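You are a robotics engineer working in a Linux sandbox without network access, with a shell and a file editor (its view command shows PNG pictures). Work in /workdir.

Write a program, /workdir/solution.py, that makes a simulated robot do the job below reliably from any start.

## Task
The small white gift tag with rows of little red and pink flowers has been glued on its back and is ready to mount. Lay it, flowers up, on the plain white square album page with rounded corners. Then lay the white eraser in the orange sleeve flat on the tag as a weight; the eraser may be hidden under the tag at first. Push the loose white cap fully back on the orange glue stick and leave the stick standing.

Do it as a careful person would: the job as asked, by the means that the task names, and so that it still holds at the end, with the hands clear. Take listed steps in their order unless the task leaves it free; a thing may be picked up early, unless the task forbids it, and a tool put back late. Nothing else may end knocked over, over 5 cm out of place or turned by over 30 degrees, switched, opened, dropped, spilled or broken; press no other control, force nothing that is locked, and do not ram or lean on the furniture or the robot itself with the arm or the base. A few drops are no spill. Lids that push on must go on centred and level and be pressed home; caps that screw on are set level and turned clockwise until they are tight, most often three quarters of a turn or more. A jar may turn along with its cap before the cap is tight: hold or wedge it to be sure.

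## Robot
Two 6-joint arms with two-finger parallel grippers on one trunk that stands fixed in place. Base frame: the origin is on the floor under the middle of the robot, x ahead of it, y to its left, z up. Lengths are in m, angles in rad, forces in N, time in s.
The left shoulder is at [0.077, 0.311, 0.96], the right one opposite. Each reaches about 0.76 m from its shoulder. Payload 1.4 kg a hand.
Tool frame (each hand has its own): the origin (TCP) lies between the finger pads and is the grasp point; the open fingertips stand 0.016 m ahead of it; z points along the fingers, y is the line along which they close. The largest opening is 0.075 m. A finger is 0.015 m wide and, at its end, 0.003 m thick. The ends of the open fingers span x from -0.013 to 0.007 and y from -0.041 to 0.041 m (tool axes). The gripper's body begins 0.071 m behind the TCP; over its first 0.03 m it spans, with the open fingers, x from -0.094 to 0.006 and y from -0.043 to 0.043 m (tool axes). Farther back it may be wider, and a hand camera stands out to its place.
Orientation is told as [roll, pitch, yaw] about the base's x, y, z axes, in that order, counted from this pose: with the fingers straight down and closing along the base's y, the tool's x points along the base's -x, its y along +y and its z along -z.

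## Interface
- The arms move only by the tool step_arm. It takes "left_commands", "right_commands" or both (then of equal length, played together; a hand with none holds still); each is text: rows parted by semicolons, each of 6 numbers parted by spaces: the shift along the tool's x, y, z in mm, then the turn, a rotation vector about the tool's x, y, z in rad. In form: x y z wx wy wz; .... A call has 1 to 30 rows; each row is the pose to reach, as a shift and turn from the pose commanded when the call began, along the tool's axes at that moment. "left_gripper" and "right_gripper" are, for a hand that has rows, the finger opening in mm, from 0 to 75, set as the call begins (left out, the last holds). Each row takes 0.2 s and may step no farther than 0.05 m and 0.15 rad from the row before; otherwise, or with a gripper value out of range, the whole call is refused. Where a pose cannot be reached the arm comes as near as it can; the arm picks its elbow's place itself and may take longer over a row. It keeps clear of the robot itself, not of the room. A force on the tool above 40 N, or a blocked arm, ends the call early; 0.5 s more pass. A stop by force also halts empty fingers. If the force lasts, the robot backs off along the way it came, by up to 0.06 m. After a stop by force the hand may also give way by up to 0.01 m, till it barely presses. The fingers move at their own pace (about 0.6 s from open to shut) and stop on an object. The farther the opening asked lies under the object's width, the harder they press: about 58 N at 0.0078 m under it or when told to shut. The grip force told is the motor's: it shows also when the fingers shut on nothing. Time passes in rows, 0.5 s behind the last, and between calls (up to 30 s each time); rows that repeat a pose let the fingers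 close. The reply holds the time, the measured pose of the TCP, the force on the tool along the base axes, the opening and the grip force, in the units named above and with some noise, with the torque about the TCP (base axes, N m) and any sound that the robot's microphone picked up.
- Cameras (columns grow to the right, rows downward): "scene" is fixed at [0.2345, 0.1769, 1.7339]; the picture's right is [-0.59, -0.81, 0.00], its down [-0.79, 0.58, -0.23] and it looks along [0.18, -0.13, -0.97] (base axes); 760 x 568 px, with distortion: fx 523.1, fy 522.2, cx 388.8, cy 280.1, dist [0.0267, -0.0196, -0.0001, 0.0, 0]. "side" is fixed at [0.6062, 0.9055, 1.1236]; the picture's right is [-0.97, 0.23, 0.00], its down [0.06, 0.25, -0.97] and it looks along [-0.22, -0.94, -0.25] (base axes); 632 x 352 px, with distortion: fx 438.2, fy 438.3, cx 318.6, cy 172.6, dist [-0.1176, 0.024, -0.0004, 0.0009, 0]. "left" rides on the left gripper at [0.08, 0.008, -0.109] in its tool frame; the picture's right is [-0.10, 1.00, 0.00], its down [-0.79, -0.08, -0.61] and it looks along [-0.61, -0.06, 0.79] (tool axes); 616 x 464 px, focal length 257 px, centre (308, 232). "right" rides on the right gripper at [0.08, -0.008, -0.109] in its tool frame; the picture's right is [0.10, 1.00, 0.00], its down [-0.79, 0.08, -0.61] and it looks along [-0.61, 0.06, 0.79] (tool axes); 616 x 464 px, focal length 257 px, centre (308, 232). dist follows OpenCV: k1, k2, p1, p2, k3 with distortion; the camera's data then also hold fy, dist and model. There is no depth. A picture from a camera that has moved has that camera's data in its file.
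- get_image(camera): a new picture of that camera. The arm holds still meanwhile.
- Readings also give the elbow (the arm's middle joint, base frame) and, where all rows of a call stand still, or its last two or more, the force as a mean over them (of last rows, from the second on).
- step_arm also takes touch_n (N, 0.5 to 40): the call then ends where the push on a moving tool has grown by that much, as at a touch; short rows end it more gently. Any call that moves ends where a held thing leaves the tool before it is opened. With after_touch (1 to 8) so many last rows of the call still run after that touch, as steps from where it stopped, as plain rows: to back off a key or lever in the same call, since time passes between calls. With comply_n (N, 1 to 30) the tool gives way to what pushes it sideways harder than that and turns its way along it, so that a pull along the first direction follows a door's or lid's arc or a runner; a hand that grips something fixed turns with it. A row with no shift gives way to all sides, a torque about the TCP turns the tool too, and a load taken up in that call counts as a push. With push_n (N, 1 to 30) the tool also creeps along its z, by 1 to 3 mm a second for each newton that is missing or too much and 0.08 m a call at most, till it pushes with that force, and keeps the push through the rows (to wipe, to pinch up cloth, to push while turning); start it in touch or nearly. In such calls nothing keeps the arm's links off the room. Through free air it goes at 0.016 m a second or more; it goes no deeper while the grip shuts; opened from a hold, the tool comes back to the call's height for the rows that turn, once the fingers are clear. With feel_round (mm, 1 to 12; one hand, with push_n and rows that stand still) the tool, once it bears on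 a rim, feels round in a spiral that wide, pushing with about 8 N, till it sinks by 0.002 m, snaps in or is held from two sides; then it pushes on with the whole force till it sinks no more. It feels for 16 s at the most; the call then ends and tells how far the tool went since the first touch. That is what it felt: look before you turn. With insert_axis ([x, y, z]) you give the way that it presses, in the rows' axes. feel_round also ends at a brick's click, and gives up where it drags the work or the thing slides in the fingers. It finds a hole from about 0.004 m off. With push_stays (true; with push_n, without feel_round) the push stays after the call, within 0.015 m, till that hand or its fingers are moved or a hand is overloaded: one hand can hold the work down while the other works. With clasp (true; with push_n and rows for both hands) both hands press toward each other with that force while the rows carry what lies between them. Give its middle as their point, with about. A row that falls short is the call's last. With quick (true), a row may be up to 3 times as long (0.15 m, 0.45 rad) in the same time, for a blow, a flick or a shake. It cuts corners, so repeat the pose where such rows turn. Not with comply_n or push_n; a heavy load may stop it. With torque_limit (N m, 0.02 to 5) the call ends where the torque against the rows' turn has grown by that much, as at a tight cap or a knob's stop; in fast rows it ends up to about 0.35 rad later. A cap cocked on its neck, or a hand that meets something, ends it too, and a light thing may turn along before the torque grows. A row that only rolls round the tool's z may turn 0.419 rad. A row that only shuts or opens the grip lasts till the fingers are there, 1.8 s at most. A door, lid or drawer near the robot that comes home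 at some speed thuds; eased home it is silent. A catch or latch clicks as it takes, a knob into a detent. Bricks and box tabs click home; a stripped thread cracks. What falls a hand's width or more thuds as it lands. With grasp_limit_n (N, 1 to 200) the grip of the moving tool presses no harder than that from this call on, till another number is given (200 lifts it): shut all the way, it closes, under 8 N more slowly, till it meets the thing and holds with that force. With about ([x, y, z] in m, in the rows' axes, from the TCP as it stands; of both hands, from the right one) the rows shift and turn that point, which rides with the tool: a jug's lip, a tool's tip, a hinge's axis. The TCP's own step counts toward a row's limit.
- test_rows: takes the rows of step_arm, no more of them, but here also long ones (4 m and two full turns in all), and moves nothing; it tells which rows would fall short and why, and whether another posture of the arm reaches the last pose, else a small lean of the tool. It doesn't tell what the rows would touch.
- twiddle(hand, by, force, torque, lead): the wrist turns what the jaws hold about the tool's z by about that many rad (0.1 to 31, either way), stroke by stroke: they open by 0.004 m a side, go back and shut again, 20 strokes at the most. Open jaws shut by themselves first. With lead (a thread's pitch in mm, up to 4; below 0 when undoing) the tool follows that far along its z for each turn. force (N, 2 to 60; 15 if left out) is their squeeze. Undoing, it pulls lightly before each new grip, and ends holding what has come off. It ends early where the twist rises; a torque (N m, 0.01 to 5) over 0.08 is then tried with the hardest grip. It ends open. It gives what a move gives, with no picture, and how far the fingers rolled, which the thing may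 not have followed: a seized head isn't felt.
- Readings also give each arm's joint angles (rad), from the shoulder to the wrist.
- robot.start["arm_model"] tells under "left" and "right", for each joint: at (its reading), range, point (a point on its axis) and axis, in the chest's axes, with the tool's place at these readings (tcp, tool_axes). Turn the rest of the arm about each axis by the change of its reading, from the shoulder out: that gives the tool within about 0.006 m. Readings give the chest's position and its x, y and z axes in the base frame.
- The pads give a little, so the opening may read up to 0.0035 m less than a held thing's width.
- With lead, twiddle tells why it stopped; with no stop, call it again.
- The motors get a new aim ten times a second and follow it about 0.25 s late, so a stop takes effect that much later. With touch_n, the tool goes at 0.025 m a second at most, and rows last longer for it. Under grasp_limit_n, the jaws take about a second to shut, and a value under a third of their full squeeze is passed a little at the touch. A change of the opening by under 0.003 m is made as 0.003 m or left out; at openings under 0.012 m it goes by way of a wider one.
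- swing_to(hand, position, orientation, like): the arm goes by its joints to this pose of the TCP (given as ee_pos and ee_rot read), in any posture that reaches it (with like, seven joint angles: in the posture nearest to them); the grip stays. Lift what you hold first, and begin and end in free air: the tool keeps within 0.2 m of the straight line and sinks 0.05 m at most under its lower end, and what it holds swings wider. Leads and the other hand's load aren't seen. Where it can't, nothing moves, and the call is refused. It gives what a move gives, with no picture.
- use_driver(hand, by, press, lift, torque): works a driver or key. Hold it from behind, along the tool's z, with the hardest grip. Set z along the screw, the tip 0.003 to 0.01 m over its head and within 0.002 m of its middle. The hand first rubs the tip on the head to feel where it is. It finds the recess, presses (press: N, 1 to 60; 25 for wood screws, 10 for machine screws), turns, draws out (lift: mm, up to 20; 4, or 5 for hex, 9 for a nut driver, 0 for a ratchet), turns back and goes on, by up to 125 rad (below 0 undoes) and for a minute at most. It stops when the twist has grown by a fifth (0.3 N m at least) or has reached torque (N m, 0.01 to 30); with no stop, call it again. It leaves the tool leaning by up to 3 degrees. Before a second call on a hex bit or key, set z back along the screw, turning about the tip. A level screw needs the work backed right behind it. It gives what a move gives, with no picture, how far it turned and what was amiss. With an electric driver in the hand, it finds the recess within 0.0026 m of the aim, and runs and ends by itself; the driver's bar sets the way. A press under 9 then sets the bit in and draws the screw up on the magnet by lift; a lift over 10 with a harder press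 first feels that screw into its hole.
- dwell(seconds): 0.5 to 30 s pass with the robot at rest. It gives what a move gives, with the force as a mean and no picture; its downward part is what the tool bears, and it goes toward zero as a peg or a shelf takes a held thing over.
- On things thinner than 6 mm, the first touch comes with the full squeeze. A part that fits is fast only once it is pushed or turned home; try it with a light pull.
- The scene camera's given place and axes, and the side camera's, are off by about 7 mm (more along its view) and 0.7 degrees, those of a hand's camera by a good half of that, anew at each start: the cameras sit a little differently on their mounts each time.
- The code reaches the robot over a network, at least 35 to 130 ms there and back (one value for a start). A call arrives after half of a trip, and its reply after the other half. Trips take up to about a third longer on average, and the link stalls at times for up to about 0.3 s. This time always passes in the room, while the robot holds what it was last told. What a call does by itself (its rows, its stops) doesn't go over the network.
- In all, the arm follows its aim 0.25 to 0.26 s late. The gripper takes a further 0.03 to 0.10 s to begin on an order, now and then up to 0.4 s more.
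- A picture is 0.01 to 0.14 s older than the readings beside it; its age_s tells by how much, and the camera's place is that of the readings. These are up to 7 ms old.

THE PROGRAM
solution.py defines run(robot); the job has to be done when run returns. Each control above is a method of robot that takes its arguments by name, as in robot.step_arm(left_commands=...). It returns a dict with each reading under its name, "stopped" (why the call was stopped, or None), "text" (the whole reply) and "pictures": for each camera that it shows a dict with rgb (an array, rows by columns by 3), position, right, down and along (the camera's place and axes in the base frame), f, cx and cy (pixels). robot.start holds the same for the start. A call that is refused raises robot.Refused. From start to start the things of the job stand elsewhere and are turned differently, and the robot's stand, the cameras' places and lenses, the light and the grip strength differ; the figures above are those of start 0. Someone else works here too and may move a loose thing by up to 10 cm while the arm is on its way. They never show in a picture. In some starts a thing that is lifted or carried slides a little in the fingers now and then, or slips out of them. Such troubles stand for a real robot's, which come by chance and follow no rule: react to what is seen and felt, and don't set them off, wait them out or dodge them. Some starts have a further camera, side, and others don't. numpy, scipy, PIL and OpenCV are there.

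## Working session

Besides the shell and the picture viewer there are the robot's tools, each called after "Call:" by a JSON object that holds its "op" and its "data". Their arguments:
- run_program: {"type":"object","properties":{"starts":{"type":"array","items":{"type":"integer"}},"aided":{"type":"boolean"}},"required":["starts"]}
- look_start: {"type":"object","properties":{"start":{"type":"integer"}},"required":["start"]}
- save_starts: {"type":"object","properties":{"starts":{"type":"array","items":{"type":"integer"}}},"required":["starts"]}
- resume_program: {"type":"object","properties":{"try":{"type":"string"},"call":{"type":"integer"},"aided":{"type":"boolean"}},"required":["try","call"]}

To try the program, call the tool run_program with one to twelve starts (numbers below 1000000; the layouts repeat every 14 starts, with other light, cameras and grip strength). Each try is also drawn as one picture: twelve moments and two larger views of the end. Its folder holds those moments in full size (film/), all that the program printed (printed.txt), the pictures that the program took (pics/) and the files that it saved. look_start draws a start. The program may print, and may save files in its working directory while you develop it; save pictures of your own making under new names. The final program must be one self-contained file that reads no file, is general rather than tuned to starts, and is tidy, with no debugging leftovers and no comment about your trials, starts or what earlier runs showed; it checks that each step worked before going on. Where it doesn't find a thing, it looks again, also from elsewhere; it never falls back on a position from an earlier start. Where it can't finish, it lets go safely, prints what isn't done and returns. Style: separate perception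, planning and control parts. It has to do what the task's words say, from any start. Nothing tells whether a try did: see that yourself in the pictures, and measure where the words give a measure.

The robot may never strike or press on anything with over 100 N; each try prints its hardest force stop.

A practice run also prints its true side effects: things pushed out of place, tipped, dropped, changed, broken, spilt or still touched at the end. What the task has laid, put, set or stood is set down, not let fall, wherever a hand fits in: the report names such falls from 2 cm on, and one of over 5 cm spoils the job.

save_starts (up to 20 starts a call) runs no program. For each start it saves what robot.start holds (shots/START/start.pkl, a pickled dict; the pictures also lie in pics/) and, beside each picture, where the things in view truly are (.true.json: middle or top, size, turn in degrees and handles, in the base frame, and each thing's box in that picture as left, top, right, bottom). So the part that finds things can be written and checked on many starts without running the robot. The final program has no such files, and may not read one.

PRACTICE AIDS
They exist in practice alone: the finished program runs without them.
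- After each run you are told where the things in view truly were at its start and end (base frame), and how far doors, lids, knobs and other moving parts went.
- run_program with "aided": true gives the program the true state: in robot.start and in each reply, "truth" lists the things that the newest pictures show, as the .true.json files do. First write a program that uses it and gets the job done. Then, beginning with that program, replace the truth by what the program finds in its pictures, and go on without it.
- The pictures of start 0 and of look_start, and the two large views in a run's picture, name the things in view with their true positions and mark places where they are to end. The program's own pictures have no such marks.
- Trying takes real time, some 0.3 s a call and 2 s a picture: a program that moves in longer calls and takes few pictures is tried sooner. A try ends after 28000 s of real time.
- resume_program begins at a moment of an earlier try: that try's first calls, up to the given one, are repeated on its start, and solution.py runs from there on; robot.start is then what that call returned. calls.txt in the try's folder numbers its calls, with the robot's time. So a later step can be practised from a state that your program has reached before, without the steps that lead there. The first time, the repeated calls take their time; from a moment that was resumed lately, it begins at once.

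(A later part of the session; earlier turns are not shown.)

```bash
cd /workdir; cat src/00_geometry.py src/10_vision.py src/20_shapes.py
```

```text
"""Mount the floral tag on the album page, weigh it down with the eraser and cap the glue stick.

Parts: geometry, perception (pictures to poses), planning (poses to hand poses), control (hand
poses to motion) and the job's steps. Poses are 4 x 4 matrices in the base frame; lengths are in m.
"""
from contextlib import suppress
from copy import copy
from functools import cached_property
from itertools import combinations, compress, product

import cv2
import numpy as np
from scipy import ndimage
from scipy.spatial.transform import Rotation

# ======================================================================================
# Geometry
# ======================================================================================

MM = 0.001
DEG = np.pi / 180
UP = np.array([0.0, 0.0, 1.0])
FINGERS_DOWN = np.diag([-1.0, 1.0, -1.0])


def unit(vector):
    vector = np.asarray(vector, float)
    return vector / np.maximum(np.linalg.norm(vector, axis=-1, keepdims=True), 1e-12)


def turn(rotation_vector):
    """The rotation matrix of a rotation vector; turn_of goes the other way."""
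    return cv2.Rodrigues(np.array(rotation_vector, float))[0]


def turn_of(rotation):
    return Rotation.from_matrix(rotation).as_rotvec()


def make_pose(position=(0, 0, 0), rotation=np.eye(3)):
    pose = np.eye(4)
    pose[:3, :3], pose[:3, 3] = rotation, position
    return pose


def inverse(pose):
    return make_pose(-pose[:3, :3].T @ pose[:3, 3], pose[:3, :3].T)


def apply(pose, points):
    return np.asarray(points, float) @ pose[:3, :3].T + pose[:3, 3]


def shifted(pose, shift):
    return make_pose(pose[:3, 3] + shift, pose[:3, :3])


def nudged(pose, step):
    """The pose shifted by step[:3] and turned about its own origin by step[3:]."""
    return make_pose(pose[:3, 3] + step[:3], turn(step[3:]) @ pose[:3, :3])


def step_between(start, end):
    """The step that nudges one pose to the other."""
    return np.r_[end[:3, 3] - start[:3, 3], turn_of(end[:3, :3] @ start[:3, :3].T)]


def between(start, end, count):
    """Evenly spaced poses after the start, up to and with the end."""
    return [nudged(start, step_between(start, end) * (k + 1) / count) for k in range(count)]


def steps_needed(start, end, longest_shift, longest_turn):
    shift, rotation = np.linalg.norm(step_between(start, end).reshape(2, 3), axis=1)
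    return int(max(shift / longest_shift, rotation / longest_turn)) + 1


def axes_from(z_axis, y_hint):
    z = unit(z_axis)
    y = unit(y_hint - z * np.dot(y_hint, z))
    return np.column_stack([np.cross(y, z), y, z])


def heading(angle):
    """The level unit vector at this angle from the x axis; bearing goes the other way."""
    return np.array([np.cos(angle), np.sin(angle), 0.0])


def bearing(vector):
    return np.arctan2(vector[1], vector[0])


def wrapped(angle, period=2 * np.pi):
    return (angle + period / 2) % period - period / 2


def flat_pose(position, yaw=0.0):
    return make_pose(position, turn(UP * yaw))


def yaw_of(pose):
    return bearing(pose[:3, 0])


def level_distance(first, second):
    return np.hypot(*(np.asarray(first)[:2] - np.asarray(second)[:2]))


class Trouble(Exception):
    """A step could not be carried out as planned."""


# ======================================================================================
# Perception: cameras and outline fitting
# ======================================================================================

FAINT_EDGE, FIRM_EDGE = 2.0, 5.0    # grey levels per pixel


class View:
    """A picture together with its camera, whose tilt and height are in some doubt."""

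    def __init__(self, picture, pose=None, lean_doubt=0.7 * DEG, rise_doubt=12 * MM):
        self.rgb = picture["rgb"].astype(np.float32)
        self.lean_doubt, self.rise_doubt = lean_doubt, rise_doubt
        self.pose = camera_pose(picture) if pose is None else pose
        self.focal = np.array([picture["f"], picture.get("fy", picture["f"])], float)
        self.centre = np.array([picture["cx"], picture["cy"]], float) - 0.5
        self.distortion = np.array(picture.get("dist", np.zeros(5)), float)
        self.hidden = np.zeros(self.rgb.shape[:2], bool)
        self._tones, self._slopes = {}, {}

    @cached_property
    def smooth(self):
        return cv2.GaussianBlur(self.rgb, (0, 0), 0.6)

    @cached_property
    def patches(self):
        return Patches(self)

    def project(self, points):
        local = apply(inverse(self.pose), points)
        x, y = (local[..., i] / np.maximum(local[..., 2], 0.005) for i in (0, 1))
        k1, k2, p1, p2, k3 = self.distortion
        r2 = np.minimum(x * x + y * y, 1.5)
        radial = 1 + r2 * (k1 + r2 * (k2 + r2 * k3))
        bent = np.stack([x * radial + 2 * p1 * x * y + p2 * (r2 + 2 * x * x),
                         y * radial + p1 * (r2 + 2 * y * y) + 2 * p2 * x * y], -1)
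        return bent * self.focal + self.centre

    def on_level(self, pixels, height):
        """The points at this height that the pixels show."""
        plain = (np.asarray(pixels, float).reshape(-1, 1, 2) - self.centre) / self.focal
        plain = cv2.undistortPoints(plain, np.eye(3), self.distortion)[:, 0]
        rays = np.c_[plain, np.ones(len(plain))] @ self.pose[:3, :3].T
        eye = self.pose[:3, 3]
        return eye + rays * ((height - eye[2]) / np.minimum(rays[:, 2:], -1e-3))

    def shows(self, pixels, border=3):
        rows, columns = self.hidden.shape
        u, v = np.round(pixels[..., 0]).astype(int), np.round(pixels[..., 1]).astype(int)
        inside = (u >= border) & (u < columns - border) & (v >= border) & (v < rows - border)
        return inside & ~self.hidden[v.clip(0, rows - 1), u.clip(0, columns - 1)]

    def hide(self, points, margin=3):
        """Marks the convex hull of the points as covered by something else."""
        mask = np.zeros(self.hidden.shape, np.uint8)
        hull = cv2.convexHull(self.project(points).clip(-4000, 4000).round().astype(np.int32))
        cv2.fillConvexPoly(mask, hull, 1)
        self.hidden |= cv2.dilate(mask, np.ones((2 * margin + 1,) * 2, np.uint8)) > 0

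    def tone(self, name):
        """The picture as channels in which the inside of an outline stands out."""
        if name not in self._tones:
            red, green, blue = cv2.split(self.rgb)
            grey = (red + green + blue) / 3
            self._tones[name] = {"light": lambda: grey[..., None],
                                 "dark": lambda: -grey[..., None],
                                 "red": lambda: red[..., None],
                                 "not blue": lambda: -blue[..., None],
                                 "orange": lambda: (0.6 * red + 0.4 * green - blue)[..., None],
                                 "any": lambda: self.rgb / np.sqrt(3)}[name]()
        return self._tones[name]

    def slopes(self, name):
        """How a tone changes from column to column and from row to row."""
        if name not in self._slopes:
            blurred = ndimage.gaussian_filter(self.tone(name), (1.5, 1.5, 0))
            self._slopes[name] = np.gradient(blurred, axis=(1, 0))
        return self._slopes[name]

    def colours(self, points):
        """The colours at those of the points that the picture shows."""
        pixels = self.project(points)
        return sample(self.smooth, pixels[self.shows(pixels)])


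def camera_pose(picture):
    return make_pose(picture["position"], axes_from(picture["along"], np.array(picture["down"])))


def sample(image, pixels):
    """Interpolated values of an image (rows, columns, channels) at an array of pixels."""
    where = [pixels[..., 1], pixels[..., 0]]
    return np.stack([ndimage.map_coordinates(image[..., c], where, order=1, mode="nearest")
                     for c in range(image.shape[2])], -1)


class Outline:
    """Points on a thing's visible edges, in its own frame, with the edges' directions."""

    def __init__(self):
        self.points, self.tangents, self.outwards = (np.zeros((0, 3)) for _ in range(3))
        self.tones = np.zeros(0, "U8")

    def add(self, points, tangents, outwards, tone):
        self.points = np.vstack([self.points, points])
        self.tangents = np.vstack([self.tangents, np.broadcast_to(unit(tangents), points.shape)])
        self.outwards = np.vstack([self.outwards, np.broadcast_to(unit(outwards), points.shape)])
        self.tones = np.r_[self.tones, [tone] * len(points)]
        return self

    def line(self, start, end, outward, count, tone):
        start, end = np.array(start, float), np.array(end, float)
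        shares = (np.arange(count)[:, None] + 1) / (count + 1)
        return self.add(start + shares * (end - start), end - start, outward, tone)

    def arc(self, radius, height, angles, outward, tone):
        """A part of a circle round the z axis; outward None means away from the axis."""
        spokes = np.c_[np.cos(angles), np.sin(angles), np.zeros(len(angles))]
        return self.add(radius * spokes + height * UP, np.cross(UP, spokes),
                        spokes if outward is None else outward, tone)

    def seen(self, view, pose):
        """Places in the base frame, pixels and outward normals in the picture."""
        places = apply(pose, self.points)
        pixels = view.project(places)
        along = unit(view.project(apply(pose, self.points + 1e-4 * self.tangents)) - pixels)
        out = view.project(apply(pose, self.points + 1e-4 * self.outwards)) - pixels
        normals = along[:, ::-1] * [1, -1]
        return places, pixels, normals * np.where((normals * out).sum(1) < 0, -1, 1)[:, None]


def find_edges(view, pixels, normals, tones, reach):
    """Offset along each normal to the strongest edge within reach, and that edge's strength."""
    steps = np.arange(-reach - 2.5, reach + 2.6, 0.5)
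    offsets, strengths = np.zeros(len(pixels)), np.zeros(len(pixels))
    for tone in set(tones):
        chosen = tones == tone
        normal = normals[chosen][:, None, None]
        across = np.array([-1.0, 0.0, 1.0])[None, None, :, None] * normal[..., ::-1] * [1, -1]
        grid = pixels[chosen][:, None, None] + steps[None, :, None, None] * normal + across
        profile = sample(view.tone(tone), grid).mean(2)
        slope = -2 * ndimage.gaussian_filter1d(profile, 1.4, axis=1, order=1)
        slope = np.linalg.norm(slope, axis=2) if tone == "any" else slope[..., 0]
        peaks = (slope >= np.roll(slope, 1, 1)) & (slope >= np.roll(slope, -1, 1))
        favoured = peaks * np.sqrt(np.maximum(slope, 0)) * np.exp(-0.5 * (steps / reach) ** 2)
        best = favoured[:, 5:-5].argmax(1) + 5
        rows = np.arange(len(best))
        before, peak, after = (slope[rows, best + k] for k in (-1, 0, 1))
        vertex = (before - after) / np.minimum(before - 2 * peak + after, -1e-6)
        offsets[chosen] = steps[best] + 0.25 * vertex.clip(-1, 1)
        strengths[chosen] = peak * peaks[rows, best]
    return offsets, strengths


class Sighting:
    """A fitted pose. Support is the share of the visible outline that lies on edges, and
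    quality the same with each point counted by how well it does."""

    def __init__(self, pose, support, quality, visible):
        self.pose, self.support, self.quality, self.visible = pose, support, quality, visible
        self.position = pose[:3, 3]


def fit_outline(view, shape, guess, doubt, reaches=(6, 4, 3, 2, 2, 2), prior=None, axes=np.eye(3)):
    """Moves the shape from the guess onto the picture's edges, sought within ever fewer pixels.

    doubt holds the standard deviations of the prior pose along the axes: three shifts, three turns.
    """
    pose = guess
    prior = guess if prior is None else prior
    both = np.kron(np.eye(2), axes)
    stiffness = both @ np.diag(1 / np.square(doubt)) @ both.T
    for reach in reaches:
        outline = shape.outline(apply(inverse(pose), view.pose[:3, 3]))
        places, pixels, normals = outline.seen(view, pose)
        visible = view.shows(pixels)
        offsets, strengths = find_edges(view, pixels, normals, outline.tones, reach)
        edges = pixels + offsets[:, None] * normals
        trust = visible * np.clip(strengths / FIRM_EDGE, 0, 1) ** 2
        scatter = 0.3 if reach <= 2 else reach / 4
        for _ in range(3):
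            places = apply(pose, outline.points)
            pixels = view.project(places)
            misses = ((edges - pixels) * normals).sum(1)
            pull = np.stack([((view.project(places + 1e-5 * axis) - pixels) * normals).sum(1)
                             for axis in np.eye(3)], 1) / 1e-5
            jacobian = np.c_[pull, np.cross(places - pose[:3, 3], pull)]
            weights = trust / (1 + (misses / (1.5 * scatter)) ** 2) / scatter ** 2
            hessian = jacobian.T @ (jacobian * weights[:, None]) + stiffness
            force = jacobian.T @ (weights * misses) + stiffness @ step_between(pose, prior)
            pose = nudged(pose, np.linalg.solve(hessian, force))
    shares = (visible & (strengths > FAINT_EDGE)) / max(visible.sum(), 1)
    support, quality = shares @ (np.abs(misses) < 0.8), shares @ (1 / (1 + (misses / 0.4) ** 2))
    return Sighting(pose, support, quality, visible.mean())


def search_outline(view, shape, guess, radius, count=3):
    """The guess moved across the line of sight to the best matches within radius pixels."""
    outline = shape.outline(apply(inverse(guess), view.pose[:3, 3]))
    _, pixels, normals = outline.seen(view, guess)
    size = 2 * radius + 1
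    score, seen = np.zeros((size, size), np.float32), np.zeros((size, size), np.float32)
    pad = radius + size
    shown = np.pad(~view.hidden, pad).astype(np.float32)
    for tone in set(outline.tones):
        slopes = [np.pad(slope, ((pad, pad), (pad, pad), (0, 0))) for slope in view.slopes(tone)]
        chosen = outline.tones == tone
        for (u, v), normal in zip(np.round(pixels[chosen]).astype(int) + size, normals[chosen]):
            if not (0 <= u <= shown.shape[1] - size and 0 <= v <= shown.shape[0] - size):
                continue
            window = np.s_[v:v + size, u:u + size]
            across, down = slopes[0][window], slopes[1][window]
            rise = -(across * normal[0] + down * normal[1])
            rise = np.linalg.norm(rise, axis=2) if tone == "any" else rise[..., 0]
            total = np.sqrt((across ** 2 + down ** 2).sum(2))
            score += shown[window] * rise * np.abs(rise) / (total ** 2 + FAINT_EDGE ** 2)
            seen += shown[window]
    score /= np.maximum(seen, 0.7 * len(pixels))
    depth = apply(inverse(view.pose), guess[:3, 3])[2]
    matches = []
    for _ in range(count):
        v, u = np.unravel_index(score.argmax(), score.shape)
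        slide = view.pose[:3, :2] @ (np.array([u - radius, v - radius]) / view.focal * depth)
        matches.append(shifted(guess, slide))
        cv2.circle(score, (int(u), int(v)), 6, -1.0, -1)
    return matches


# ======================================================================================
# Perception: the shapes of the things and of the fingers
# ======================================================================================

TABLE = 0.76    # height of the table top


class Card:
    """A flat sheet round its origin, given by the straight stretches of its edge."""

    def __init__(self, stretches, tone):
        self.edge = Outline()
        self.corners = np.array([[*point, 0.0] for pair in stretches for point in pair]) * MM
        for start, end in zip(self.corners[::2], self.corners[1::2]):
            count = max(3, round(np.linalg.norm(end - start) / (3 * MM)))
            self.edge.line(start, end, np.cross(end - start, UP), count, tone)

    def outline(self, eye):
        return self.edge


def closed(corners):
    """The sides of a polygon."""
    return list(zip(corners, corners[1:] + corners[:1]))


# The tag's x axis points from its edge with the two clipped corners to its plain long edge.
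FLOWERS_OFF_CENTRE = 3 * MM
TAG = Card(closed([(25, -34), (25, 34), (-14, 34), (-25, 25), (-25, -25), (-14, -34)]), "red")
PAGE = Card([((40, -33), (40, 33)), ((35, 38), (-35, 38)),
             ((-40, 33), (-40, -33)), ((-35, -38), (35, -38))], "light")


class Blocks:
    """Boxes along x, each (from, to, width, height, tone) in mm, round an axis at the given height.

    Orange ones are sleeves: they have no end faces of their own.
    """

    def __init__(self, axis_height, blocks):
        self.axis_height, self.blocks = axis_height, blocks

    def outline(self, eye):
        outline, axes = Outline(), np.eye(3)
        faces = [(k, side * axes[k]) for k in range(3) for side in (1, -1)]
        for start, end, width, height, tone in self.blocks:
            middle = MM * np.array([(start + end) / 2, 0, self.axis_height])
            half = MM * np.array([end - start, width, height]) / 2
            facing = [normal @ (eye - middle) > half[k] and (k > 0 or tone != "orange")
                      for k, normal in faces]
            for (i, front), (j, back) in product(compress(faces, facing),
                                                 compress(faces, np.logical_not(facing))):
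                if i != j and (tone == "orange" or max(front[0], back[0]) < 1):
                    centre, along = middle + (front + back) * half, np.cross(front, back) * half
                    count = max(2, round(np.linalg.norm(along) / (1.3 * MM)))
                    outline.line(centre - along, centre + along, front + back, count, tone)
        return outline


# The eraser's x axis points from its bare end to its sleeve.
SLEEVE = Blocks(6, [(-8.7, 28.5, 22, 12, "orange")])
ERASER = Blocks(6, [*SLEEVE.blocks, (-31.2, -8.7, 21, 10.5, "light")])
ERASER_LENGTH = 62 * MM
ERASER_CORNERS = MM * np.array(list(product((-31, 31), (-11, 11), (0, 12))))


class Turned:
    """A round thing whose origin lies on its axis, at its foot by default; measures in mm.

    A wall runs from one (radius, height) to another and has a count of points and a tone. A rim has
    a (radius, height), the side of it that shows, the way out of the thing (1 is up) and a tone.
    """

    def __init__(self, walls, rims, origin=0.0):
        self.walls, self.rims, self.origin = walls, rims, origin

    def outline(self, eye):
        outline, toward, distance = Outline(), bearing(eye), np.hypot(*eye[:2]) / MM
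        for low, high, count, tone in self.walls:
            graze = np.arccos(min(low[0] / distance, 0.95))
            for spoke in (heading(toward - graze), heading(toward + graze)):
                ends = [(radius * spoke + height * UP) * MM for radius, height in (low, high)]
                outline.line(*ends, spoke, count, tone)
        for (radius, height), side, outward, tone in self.rims:
            angles = toward + (np.pi if side == "far" else 0) + np.linspace(-1.15, 1.15, 15)
            outline.arc(radius * MM, height * MM, angles, outward * UP, tone)
        outline.points -= self.origin * UP
        return outline


CAP_RADIUS, CAP_HEIGHT, NECK_TOP = 13.15 * MM, 33.5 * MM, 75.6 * MM
SEATED_DEPTH = 11.6 * MM    # how far the neck reaches into the cap when the cap is home
CAP_HULL = np.array([CAP_RADIUS * heading(angle) + height * UP
                     for angle in np.arange(16) * np.pi / 8 for height in (0, CAP_HEIGHT)])
BODY_WALLS = [((13.7, 0), (13.7, 8), 4, "light"), ((12.5, 11), (12.5, 59), 4, "any"),
              ((12.85, 61.5), (12.85, 64), 3, "light")]
BODY_RIMS = [((13.7, 0), "near", -1, "light"), ((13, 8.9), "near", -1, "not blue"),
             ((12.8, 62.1), "near", 1, "not blue")]
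CAP = Turned([((13.15, 1), (12.9, 31), 15, "light")],
             [((13.1, 0), "near", -1, "light"), ((12.5, 33), "far", 1, "light")])
STICK = Turned(BODY_WALLS + [((11.4, 67), (11.4, 75), 8, "light")],
               BODY_RIMS + [((11.5, 75.6), "near", -1, "light"), ((11.5, 75.6), "far", 1, "light")])
CAPPED_STICK = Turned(BODY_WALLS + [((13.15, 65), (12.9, 95), 15, "light")],
                      BODY_RIMS + [((12.5, 97), "far", 1, "light")])
BODY_FROM_NECK = Turned(BODY_WALLS, BODY_RIMS, origin=NECK_TOP)

FINGERTIP = 15.5 * MM
# One finger's edge as the hand camera sees it: along the pad, round the tip, back along the
# outside. Tool axes, with y counted outward from the pad.
FINGER_EDGE = MM * np.array([[-36.9, 0, -27.7], [-7.2, 0, 15.0], [5.2, 0, 15.2], [5.8, 2.6, 15.6],
                             [6.0, 7.4, -11.8], [6.2, 20.8, -44.4]])
# The room that the tag takes between the shut fingers, in the tool's axes.
PINCHED_TAG = MM * np.array(list(product((-42, 42), (-2.5, 2.5), (10, 62))))


class Fingers:
    """Both fingers at an opening: their outline, and convex hulls of them and of the palm."""

    def __init__(self, opening):
        self.edge, self.hulls = Outline(), []
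        for side in (1, -1):
            corners = (FINGER_EDGE + [0, opening / 2, 0]) * [1, side, 1]
            outwards = [(0, -side, 0), (0, -side, 0), (0, 0, 1), (0, side, 0), (0, side, 0)]
            for k, count in enumerate((10, 3, 2, 7, 10)):
                self.edge.line(corners[k], corners[k + 1], outwards[k], count, "dark")
            root = MM * np.array([[6, 0, -66], [6, 29, -64], [-65, 0, -64], [-65, 18, -64]])
            root = (root + [0, opening / 2, 0]) * [1, side, 1]
            self.hulls += [corners[:5], np.vstack([corners[[0, 4, 5]], root])]
        self.hulls.append(MM * np.array([[x, y, z] for x in (7, -94) for y in (-50, 50)
                                         for z in (-62, -120)]))

    def outline(self, eye):
        return self.edge


def fit_mount(picture, told_mount, opening):
    """A hand camera's real pose in the tool frame, from how it sees the open fingers."""
    view, fingers = View(picture, told_mount), Fingers(opening)
    doubt = np.r_[[4 * MM] * 3, [0.2 * DEG] * 3]
    fits = [fit_outline(view, fingers, guess, doubt, (8, 6, 4, 3, 2, 2), np.eye(4))
            for guess in search_outline(view, fingers, np.eye(4), 22)]
    return inverse(max(fits, key=lambda fit: fit.support).pose) @ view.pose
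```

```bash
cd /workdir; cat src/30_finding.py src/40_kinematics.py
```

```text
# ======================================================================================
# Perception: finding the things
# ======================================================================================

WORK_AREA = np.array([[0.26, -0.52], [0.80, 0.48]])    # what the arms can reach of the table


class TopView:
    """A level plane as a camera shows it, on a grid whose columns run along x and rows along y."""

    def __init__(self, view, height, area=WORK_AREA, step=1.5 * MM):
        self.corner, self.step, self.height = area[0], step, height
        x, y = np.meshgrid(*(np.arange(low, high, step) for low, high in area.T))
        places = np.stack([x, y, np.full_like(x, height)], -1)
        pixels = view.project(places).astype(np.float32)
        self.valid = view.shows(pixels) & (apply(inverse(view.pose), places)[..., 2] > 0.03)
        self.rgb = cv2.remap(view.smooth, pixels[..., 0], pixels[..., 1], cv2.INTER_LINEAR)

    def patches(self, mask, gap=3):
        """Pose and size of the smallest rectangle round each patch; x is its short way."""
        disc = cv2.getStructuringElement(cv2.MORPH_ELLIPSE, (gap, gap))
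        mask = cv2.morphologyEx(np.uint8(mask & self.valid), cv2.MORPH_CLOSE, disc)
        found = []
        for contour in cv2.findContours(mask, cv2.RETR_EXTERNAL, cv2.CHAIN_APPROX_SIMPLE)[0]:
            middle, size, angle = cv2.minAreaRect(contour)
            pose = flat_pose([*(self.corner + np.array(middle) * self.step), self.height],
                             (angle + 90 * (size[0] > size[1])) * DEG)
            found.append((pose, (np.sort(size) + 1) * self.step))
        return found


class Patches:
    """The white and the orange patches on the table, as first hints of where things are."""

    def __init__(self, view):
        top = TopView(view, TABLE)
        self.table = np.median(top.rgb[top.valid], axis=0) + 1 if top.valid.any() else np.ones(3)
        shade = top.rgb / self.table
        self.white = top.patches(shade[..., 2] > 1.3)
        self.orange = top.patches(is_orange(shade) & (shade[..., 0] > 0.8))


def is_orange(shade):
    """Shades are colours divided by the table's colour."""
    return shade[..., 0] > 1.55 * shade[..., 2]


def is_white(shade):
    return (shade[..., 2] > 1.1) & ~is_orange(shade)


def redness(rgb):
    return (rgb[..., 0] - rgb[..., 1]) / (rgb[..., 0] + rgb[..., 1] + 1)


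def grid(xs, ys, height=0.0):
    """Points over a level rectangle, from measures in mm."""
    return MM * np.array([[x, y, height] for x in np.arange(*xs, 1.5) for y in np.arange(*ys, 1.5)])


class Kind:
    """How one of the job's things is recognised.

    Its origin rests at the given height. A fit counts from the given quality on. Only an outline
    that tells its own tilt well may level a hand's camera. Each sort of thing gives `hints` (rough
    places in a view), `guesses` (poses to fit from) and `looks_right` (a test of the colours).
    """

    def __init__(self, name, shape, height, quality, levels):
        self.name, self.shape, self.height = name, shape, height
        self.quality, self.levels = quality, levels

    def doubt(self, view):
        tilt = view.lean_doubt if self.levels else 0.5 * DEG
        return np.array([0.012, 0.012, view.rise_doubt, tilt, tilt, 10 * DEG])

    def grounded(self, view, pose, above=0.0):
        """The thing upright at its height, such that its part this far up shows where pose does."""
        place = view.on_level(view.project(pose[:3, 3]), self.height + above)[0]
        return flat_pose(place - above * UP, yaw_of(pose))

    def variants(self, pose):
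        """The poses that are hard to tell from this one."""
        return [pose]


class CardKind(Kind):
    """A white card, plain or with flowers."""

    def __init__(self, name, shape, height, quality, flowered):
        super().__init__(name, shape, height, quality, levels=True)
        self.size, self.flowered = np.sort(np.ptp(shape.corners, axis=0)[:2]), flowered

    def hints(self, view):
        return [self.grounded(view, pose) for pose, size in view.patches.white
                if np.all(np.abs(size / self.size - 1) < 0.3)]

    guesses = hints

    def variants(self, pose):
        return [pose, pose @ flat_pose([0, 0, 0], np.pi if self.flowered else np.pi / 2)]

    def looks_right(self, view, pose):
        if not self.flowered:
            return True
        colours = view.colours(apply(pose, grid((-20, 20), (-27, 27))))
        return (len(colours) > 50 and is_white(colours / view.patches.table).mean() > 0.6
                and np.ptp(np.percentile(redness(colours), [20, 90])) > 0.022)


class EraserKind(Kind):
    """An orange sleeve with white rubber standing out of one end."""

    def __init__(self, shape, height):
        super().__init__("eraser", shape, height, 0.5, levels=False)

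    def hints(self, view):
        return [self.grounded(view, pose, 10 * MM) for pose, size in view.patches.orange
                if 15 * MM < size[0] < 50 * MM and 28 * MM < size[1] < 65 * MM]

    def guesses(self, view):
        return [pose @ flat_pose(-10 * MM * heading(yaw), yaw)
                for pose in self.hints(view) for yaw in np.arange(4) * np.pi / 2]

    def looks_right(self, view, pose):
        sleeve, rubber = (view.colours(apply(pose, grid(xs, (-7, 8), 12))) / view.patches.table
                          for xs in ((-5, 26), (-28, -12)))
        return (min(len(sleeve), len(rubber)) > 10 and is_orange(sleeve).mean() > 0.5
                and is_orange(rubber).mean() < 0.3 and is_white(rubber).mean() > 0.5)


class RoundKind(Kind):
    """A round thing on its foot, white at the height `white`, with or without the orange body."""

    def __init__(self, name, shape, quality, white, orange):
        super().__init__(name, shape, TABLE, quality, levels=orange)
        self.white, self.orange = white, orange

    def doubt(self, view):
        return np.r_[super().doubt(view)[:5], 1e-3]

    def hints(self, view):
        return [flat_pose(self.grounded(view, pose, self.white)[:3, 3])
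                for pose, size in view.patches.white
                if 12 * MM < size[0] < 65 * MM and size[1] < 160 * MM]

    def guesses(self, view):
        for hint in self.hints(view):
            radius = 12 * MM * view.focal[0] / np.linalg.norm(hint[:3, 3] - view.pose[:3, 3])
            yield from search_outline(view, self.shape, hint, int(radius), 2)

    def looks_right(self, view, pose):
        toward = bearing(apply(inverse(pose), view.pose[:3, 3]))
        heights = range(14, 58, 3) if self.orange else range(4, 32, 2)
        wall = [12.8 * heading(toward + angle) + height * UP
                for angle in np.linspace(-0.9, 0.9, 7) for height in heights]
        shade = view.colours(apply(pose, MM * np.array(wall))) / view.patches.table
        fitting = is_orange(shade) if self.orange else is_white(shade)
        return len(shade) > 10 and fitting.mean() > 0.4


PAGE_TOP = TABLE + 0.4 * MM
TAG_KIND = CardKind("floral tag", TAG, TABLE + 12.4 * MM, 0.8, flowered=True)
PAGE_KIND = CardKind("album page", PAGE, PAGE_TOP, 0.85, flowered=False)
ERASER_KIND = EraserKind(ERASER, TABLE)
WEIGHT_KIND = EraserKind(SLEEVE, PAGE_TOP + 0.4 * MM)    # on paper only the sleeve stands out
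CAP_KIND = RoundKind("cap", CAP, 0.7, 22 * MM, orange=False)
STICK_KIND = RoundKind("glue stick", STICK, 0.5, 71 * MM, orange=True)
CAPPED_KIND = RoundKind("capped glue stick", CAPPED_STICK, 0.5, 85 * MM, orange=True)


def best_fit(view, kind, guesses, least_visible):
    """The best of the fits from these guesses that look like the thing, or None."""
    doubt = kind.doubt(view)
    fits = [fit_outline(view, kind.shape, guess, doubt, prior=kind.grounded(view, guess))
            for guess in guesses]
    say("    fits", kind.name, [(round(float(f.quality), 2), round(float(f.visible), 2), int(kind.looks_right(view, f.pose))) for f in sorted(fits, key=lambda f: -f.quality)[:3]])  # DEV
    fits = [fit for fit in fits if fit.quality > kind.quality and fit.visible > least_visible
            and abs(fit.position[2] - kind.height) < 0.035 and kind.looks_right(view, fit.pose)]
    return max(fits, key=lambda fit: fit.quality, default=None)


def guesses_round(view, shape, expected, radius):
    """The expected pose and the best matches within radius pixels of it."""
    return [expected] + search_outline(view, shape, expected, radius, 2)


def locate_near(view, kind, expected, radius):
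    """The thing's sighting within radius pixels of where it is expected, or None."""
    return best_fit(view, kind, guesses_round(view, kind.shape, expected, radius), 0.3)


def locate(view, kind, expected=None):
    """The thing's sighting, sought round the expected pose and then in the whole picture."""
    def best(guesses):
        variants = [pose for guess in guesses for pose in kind.variants(guess)]
        return best_fit(view, kind, variants, 0.6)

    near = expected is not None and best(guesses_round(view, kind.shape, expected, 45))
    return near or best(kind.guesses(view))


def confirm(view, kind, expected):
    """The sighting of a thing that is still in place, though shaded or half hidden, or None."""
    fit = fit_outline(view, kind.shape, expected, kind.doubt(view))
    say("    confirm %.2f" % fit.quality, fit.visible, (fit.position - expected[:3, 3]) / MM)  # DEV
    in_place = np.linalg.norm(fit.position - expected[:3, 3]) < 8 * MM
    return fit if in_place and fit.quality > 0.65 * kind.quality and fit.visible > 0.3 else None


def locate_flowers(view, page, yaw):
    """The pose of the tag on or by the page, told by its flowers, or None; yaw is roughly known."""
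    top = TopView(view, page[2, 3], page[:2, 3] + np.array([[-0.075], [0.075]]), 0.7 * MM)
    colours = view.colours(apply(page, grid((-36, 36), (-34, 34))))
    if len(colours) < 50:
        return None
    paper = np.median(colours, axis=0)
    light = ndimage.binary_fill_holes(top.rgb[..., 0] > 0.5 * (paper + view.patches.table)[0])
    red = redness(top.rgb) > redness(paper) + 0.035
    inner = ndimage.binary_erosion(light, iterations=2)
    petals = ndimage.binary_opening(red & inner, np.ones((2, 2)))
    for pose, size in top.patches(petals, gap=25):
        say("    flowers", (size / MM).round())  # DEV
        if 30 * MM < size[0] < 56 * MM < size[1] < 76 * MM:
            yaw += wrapped(yaw_of(pose) - yaw, np.pi)
            return flat_pose(pose[:3, 3] + FLOWERS_OFF_CENTRE * heading(yaw), yaw)
    return None


def locate_held(view, shape, tool, held):
    """The pose in the tool frame of a thing between the pads; it changes if the thing has slid."""
    expected = tool @ held
    axes = axes_from(expected[:3, 3] - view.pose[:3, 3], tool[:3, 1])
    doubt = np.array([3 * MM, 0.7 * MM, 0.3 * MM, 0.7 * DEG, 2 * DEG, 0.7 * DEG])
    in_place = fit_outline(view, shape, expected, doubt / 100, (2,), axes=axes)
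    fits = [fit_outline(view, shape, guess, doubt, (4, 3, 2, 2), expected, axes)
            for guess in guesses_round(view, shape, expected, 20)]
    best = max(fits, key=lambda fit: fit.quality)
    say("    held %.2f" % in_place.quality, [round(float(f.quality), 2) for f in fits], step_between(held, inverse(tool) @ best.pose) * np.repeat([1e3, 57.3], 3))  # DEV
    has_slid = best.quality > max(0.45, in_place.quality + 0.15)
    return inverse(tool) @ best.pose if has_slid else held


def card_shows(view, tool):
    """Whether a card stands out of the shut fingers; seen edge on, it is a light line."""
    line = view.project(apply(tool, MM * np.array([[x, 0, 35] for x in range(12, 32, 2)])))
    across = np.arange(-22, 22.5, 0.5)[:, None, None] * np.array([1.0, 0.0])
    profile = sample(view.tone("red"), line + across)[..., 0].mean(1)
    ridge = profile[14:-14] / np.maximum(profile[:-28], profile[28:])
    say("    ridge %.2f" % ridge.max())  # DEV
    return ridge.max() > 1.15


def locate_neck(view, cap, foot):
    """The stick under the cap that sits on it, as the pose of its neck's top, or None.

    A neck inside the cap looks much like one that stands out from under it, so both are tried:
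    each is a place and its doubt, in mm from the cap's mouth.
    """
    mouth = cap[:3, 3]
    upright = make_pose(mouth, axes_from(mouth - foot, np.cross(UP, mouth - view.pose[:3, 3])))
    inside = [((0, 0, depth), (0.7, 0.7, 5)) for depth in range(-12, 15, 3)]
    on_rim = [((ahead, 0, 0), (3, 1.5, 0.5)) for ahead in (-6, -3, 3, 6, 9)]
    fits = [fit_outline(view, BODY_FROM_NECK, upright @ make_pose(MM * np.array(place)),
                        np.r_[MM * np.array(doubt), 3 * DEG, 3 * DEG, 1e-3], axes=upright[:3, :3])
            for place, doubt in inside + on_rim]
    best = max(fits, key=lambda fit: fit.quality)
    say("    neck", [round(float(f.quality), 2) for f in fits])  # DEV
    return best.pose if best.quality > 0.45 else None


def is_capped(view, stick):
    """Whether the stick that stands about here looks more like a capped than like an open one."""
    capped, opened = (max(fit_outline(view, kind.shape, guess, kind.doubt(view)).quality
                          for guess in guesses_round(view, kind.shape, stick, 20))
                      for kind in (CAPPED_KIND, STICK_KIND))
    res("  capped %.2f open %.2f" % (capped, opened))  # DEV
    return capped > opened

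# ======================================================================================
# Planning: the arm's kinematics and their calibration
# ======================================================================================

class Kinematics:
    """Forward and inverse kinematics of one arm over its six moving joints."""

    def __init__(self, start, side):
        model = start["arm_model"][side]
        limits = np.array(model["range"])
        self.moving = limits[:, 1] > limits[:, 0]
        self.low, self.high = limits[self.moving].T
        self.rest = np.array(model["at"])[self.moving]
        chest = make_pose(start["chest position"], np.array(start["chest axes"]).T)
        self.points = apply(chest, np.array(model["point"])[self.moving])
        self.axes = unit(np.array(model["axis"])[self.moving] @ chest[:3, :3].T)
        tool_axes = Rotation.from_matrix(np.array(model["tool_axes"]).T).as_matrix()
        self.tool = chest @ make_pose(model["tcp"], tool_axes)
        self.base = self.points[0]

    def chain(self, joints):
        """The tool's pose, and a point and the axis of each joint."""
        motion, points, axes = np.eye(4), [], []
        for point, axis, angle in zip(self.points, self.axes, joints - self.rest):
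            points.append(apply(motion, point))
            axes.append(motion[:3, :3] @ axis)
            rotation = turn(axis * angle)
            motion = motion @ make_pose(point - rotation @ point, rotation)
        return motion @ self.tool, np.array(points), np.array(axes)

    def forward(self, joints):
        return self.chain(joints)[0]

    def jacobian(self, joints, point=(0, 0, 0)):
        """The tool's pose, and how the joints shift and turn a point that rides with it."""
        tool, points, axes = self.chain(joints)
        return tool, np.c_[np.cross(axes, apply(tool, point) - points), axes].T

    def solve(self, goal, near):
        """The joint angles near the given ones that come closest to the goal, and their miss."""
        joints, weights = np.array(near, float), np.array([1, 1, 1, 0.3, 0.3, 0.3])
        for _ in range(40):
            tool, jacobian = self.jacobian(joints)
            miss, jacobian = step_between(tool, goal) * weights, jacobian * weights[:, None]
            step = np.linalg.solve(jacobian.T @ jacobian + 1e-4 * np.eye(6), jacobian.T @ miss)
            step *= min(1.0, 0.4 / max(np.abs(step).max(), 1e-9))
            moved = np.clip(joints + step, self.low, self.high)
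            if np.abs(moved - joints).max() < 2e-5:
                break
            joints = moved
        return joints, np.linalg.norm(miss)

    def margin(self, joints):
        """How far the joints are from their limits and the elbow from being stretched out."""
        return min((joints - self.low).min(), (self.high - joints).min(), (joints[2] - 0.45) / 2)

    def posture(self, goal):
        """The usual posture for a pose and its margin, which is negative out of reach."""
        swivel = bearing(goal[:3, 3] - self.base) * self.axes[0, 2]
        seed = np.array([swivel, 0.6, 1.5, 0.4, np.pi / 2, 0])
        tool, _, axes = self.chain(seed)
        seed[5] = np.clip(step_between(tool, goal)[3:] @ axes[5], -1.9, 1.9)
        joints, miss = self.solve(goal, seed)
        return joints, self.margin(joints) if miss < 0.5 * MM else -miss

    def corrected(self, offsets, shift):
        """The same arm with these offsets added to its joints' readings, and shifted as a whole."""
        other = copy(self)
        other.rest = self.rest - offsets
        other.points, other.tool = self.points + shift, shifted(self.tool, shift)
        return other


class Calibration:
    """A Kalman filter for an arm's reading errors: an offset for each joint, and a shift.

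    The offsets are large at the wrist only, and in the start posture the tool is nearly in place.
    """

    DOUBT = np.r_[np.array([0.4, 0.4, 0.4, 3, 3, 3]) * DEG, 20 * MM, 20 * MM, 20 * MM]
    DRIFT = np.r_[np.array([0.05, 0.1, 0.1, 0.3, 0.3, 0.3]) * DEG, 0, 0, 1 * MM]

    def __init__(self, motors):
        self.motors = self.kinematics = motors
        self.errors, self.covariance = np.zeros(9), np.diag(self.DOUBT ** 2)
        self.update(self.sensitivity(motors.rest)[:3], np.zeros(3), np.full(3, 2 * MM))

    def sensitivity(self, joints, point=(0, 0, 0)):
        """How the errors shift and turn a point that rides with the tool."""
        return np.c_[self.kinematics.jacobian(joints, point)[1], np.eye(6, 3)]

    def update(self, rows, misses, noise):
        spread = self.covariance @ rows.T
        gain = spread @ np.linalg.inv(rows @ spread + np.diag(noise ** 2))
        self.errors += gain @ misses
        self.covariance += np.diag(self.DRIFT ** 2) - gain @ spread.T
        self.kinematics = self.motors.corrected(self.errors[:6], self.errors[6:])

    def level_by(self, joints, seen, height, tilt_too):
        """Learns from a thing that stands upright at this height, and gives its pose anew."""
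        relative = inverse(self.kinematics.forward(joints)) @ seen
        misses = np.r_[height - seen[2, 3], np.cross(seen[:3, 2], UP)[:2]]
        noise = np.r_[0.1 * MM, [0.25 * DEG if tilt_too else 90 * DEG] * 2]
        self.update(self.sensitivity(joints, relative[:3, 3])[2:5], misses, noise)
        say("    level miss %.1f" % (misses[0] / MM), misses[1:] / DEG, "errors", (self.errors / np.repeat([DEG, MM], [6, 3])).round(1))  # DEV
        return self.kinematics.forward(joints) @ relative

    def doubts(self, joints):
        """How far the tool's tilt and its height may be off."""
        rows = self.sensitivity(joints)
        spread = np.sqrt(np.diag(rows @ self.covariance @ rows.T))
        return spread[3:5].max() + 0.6 * DEG, spread[2] + 1.5 * MM
```

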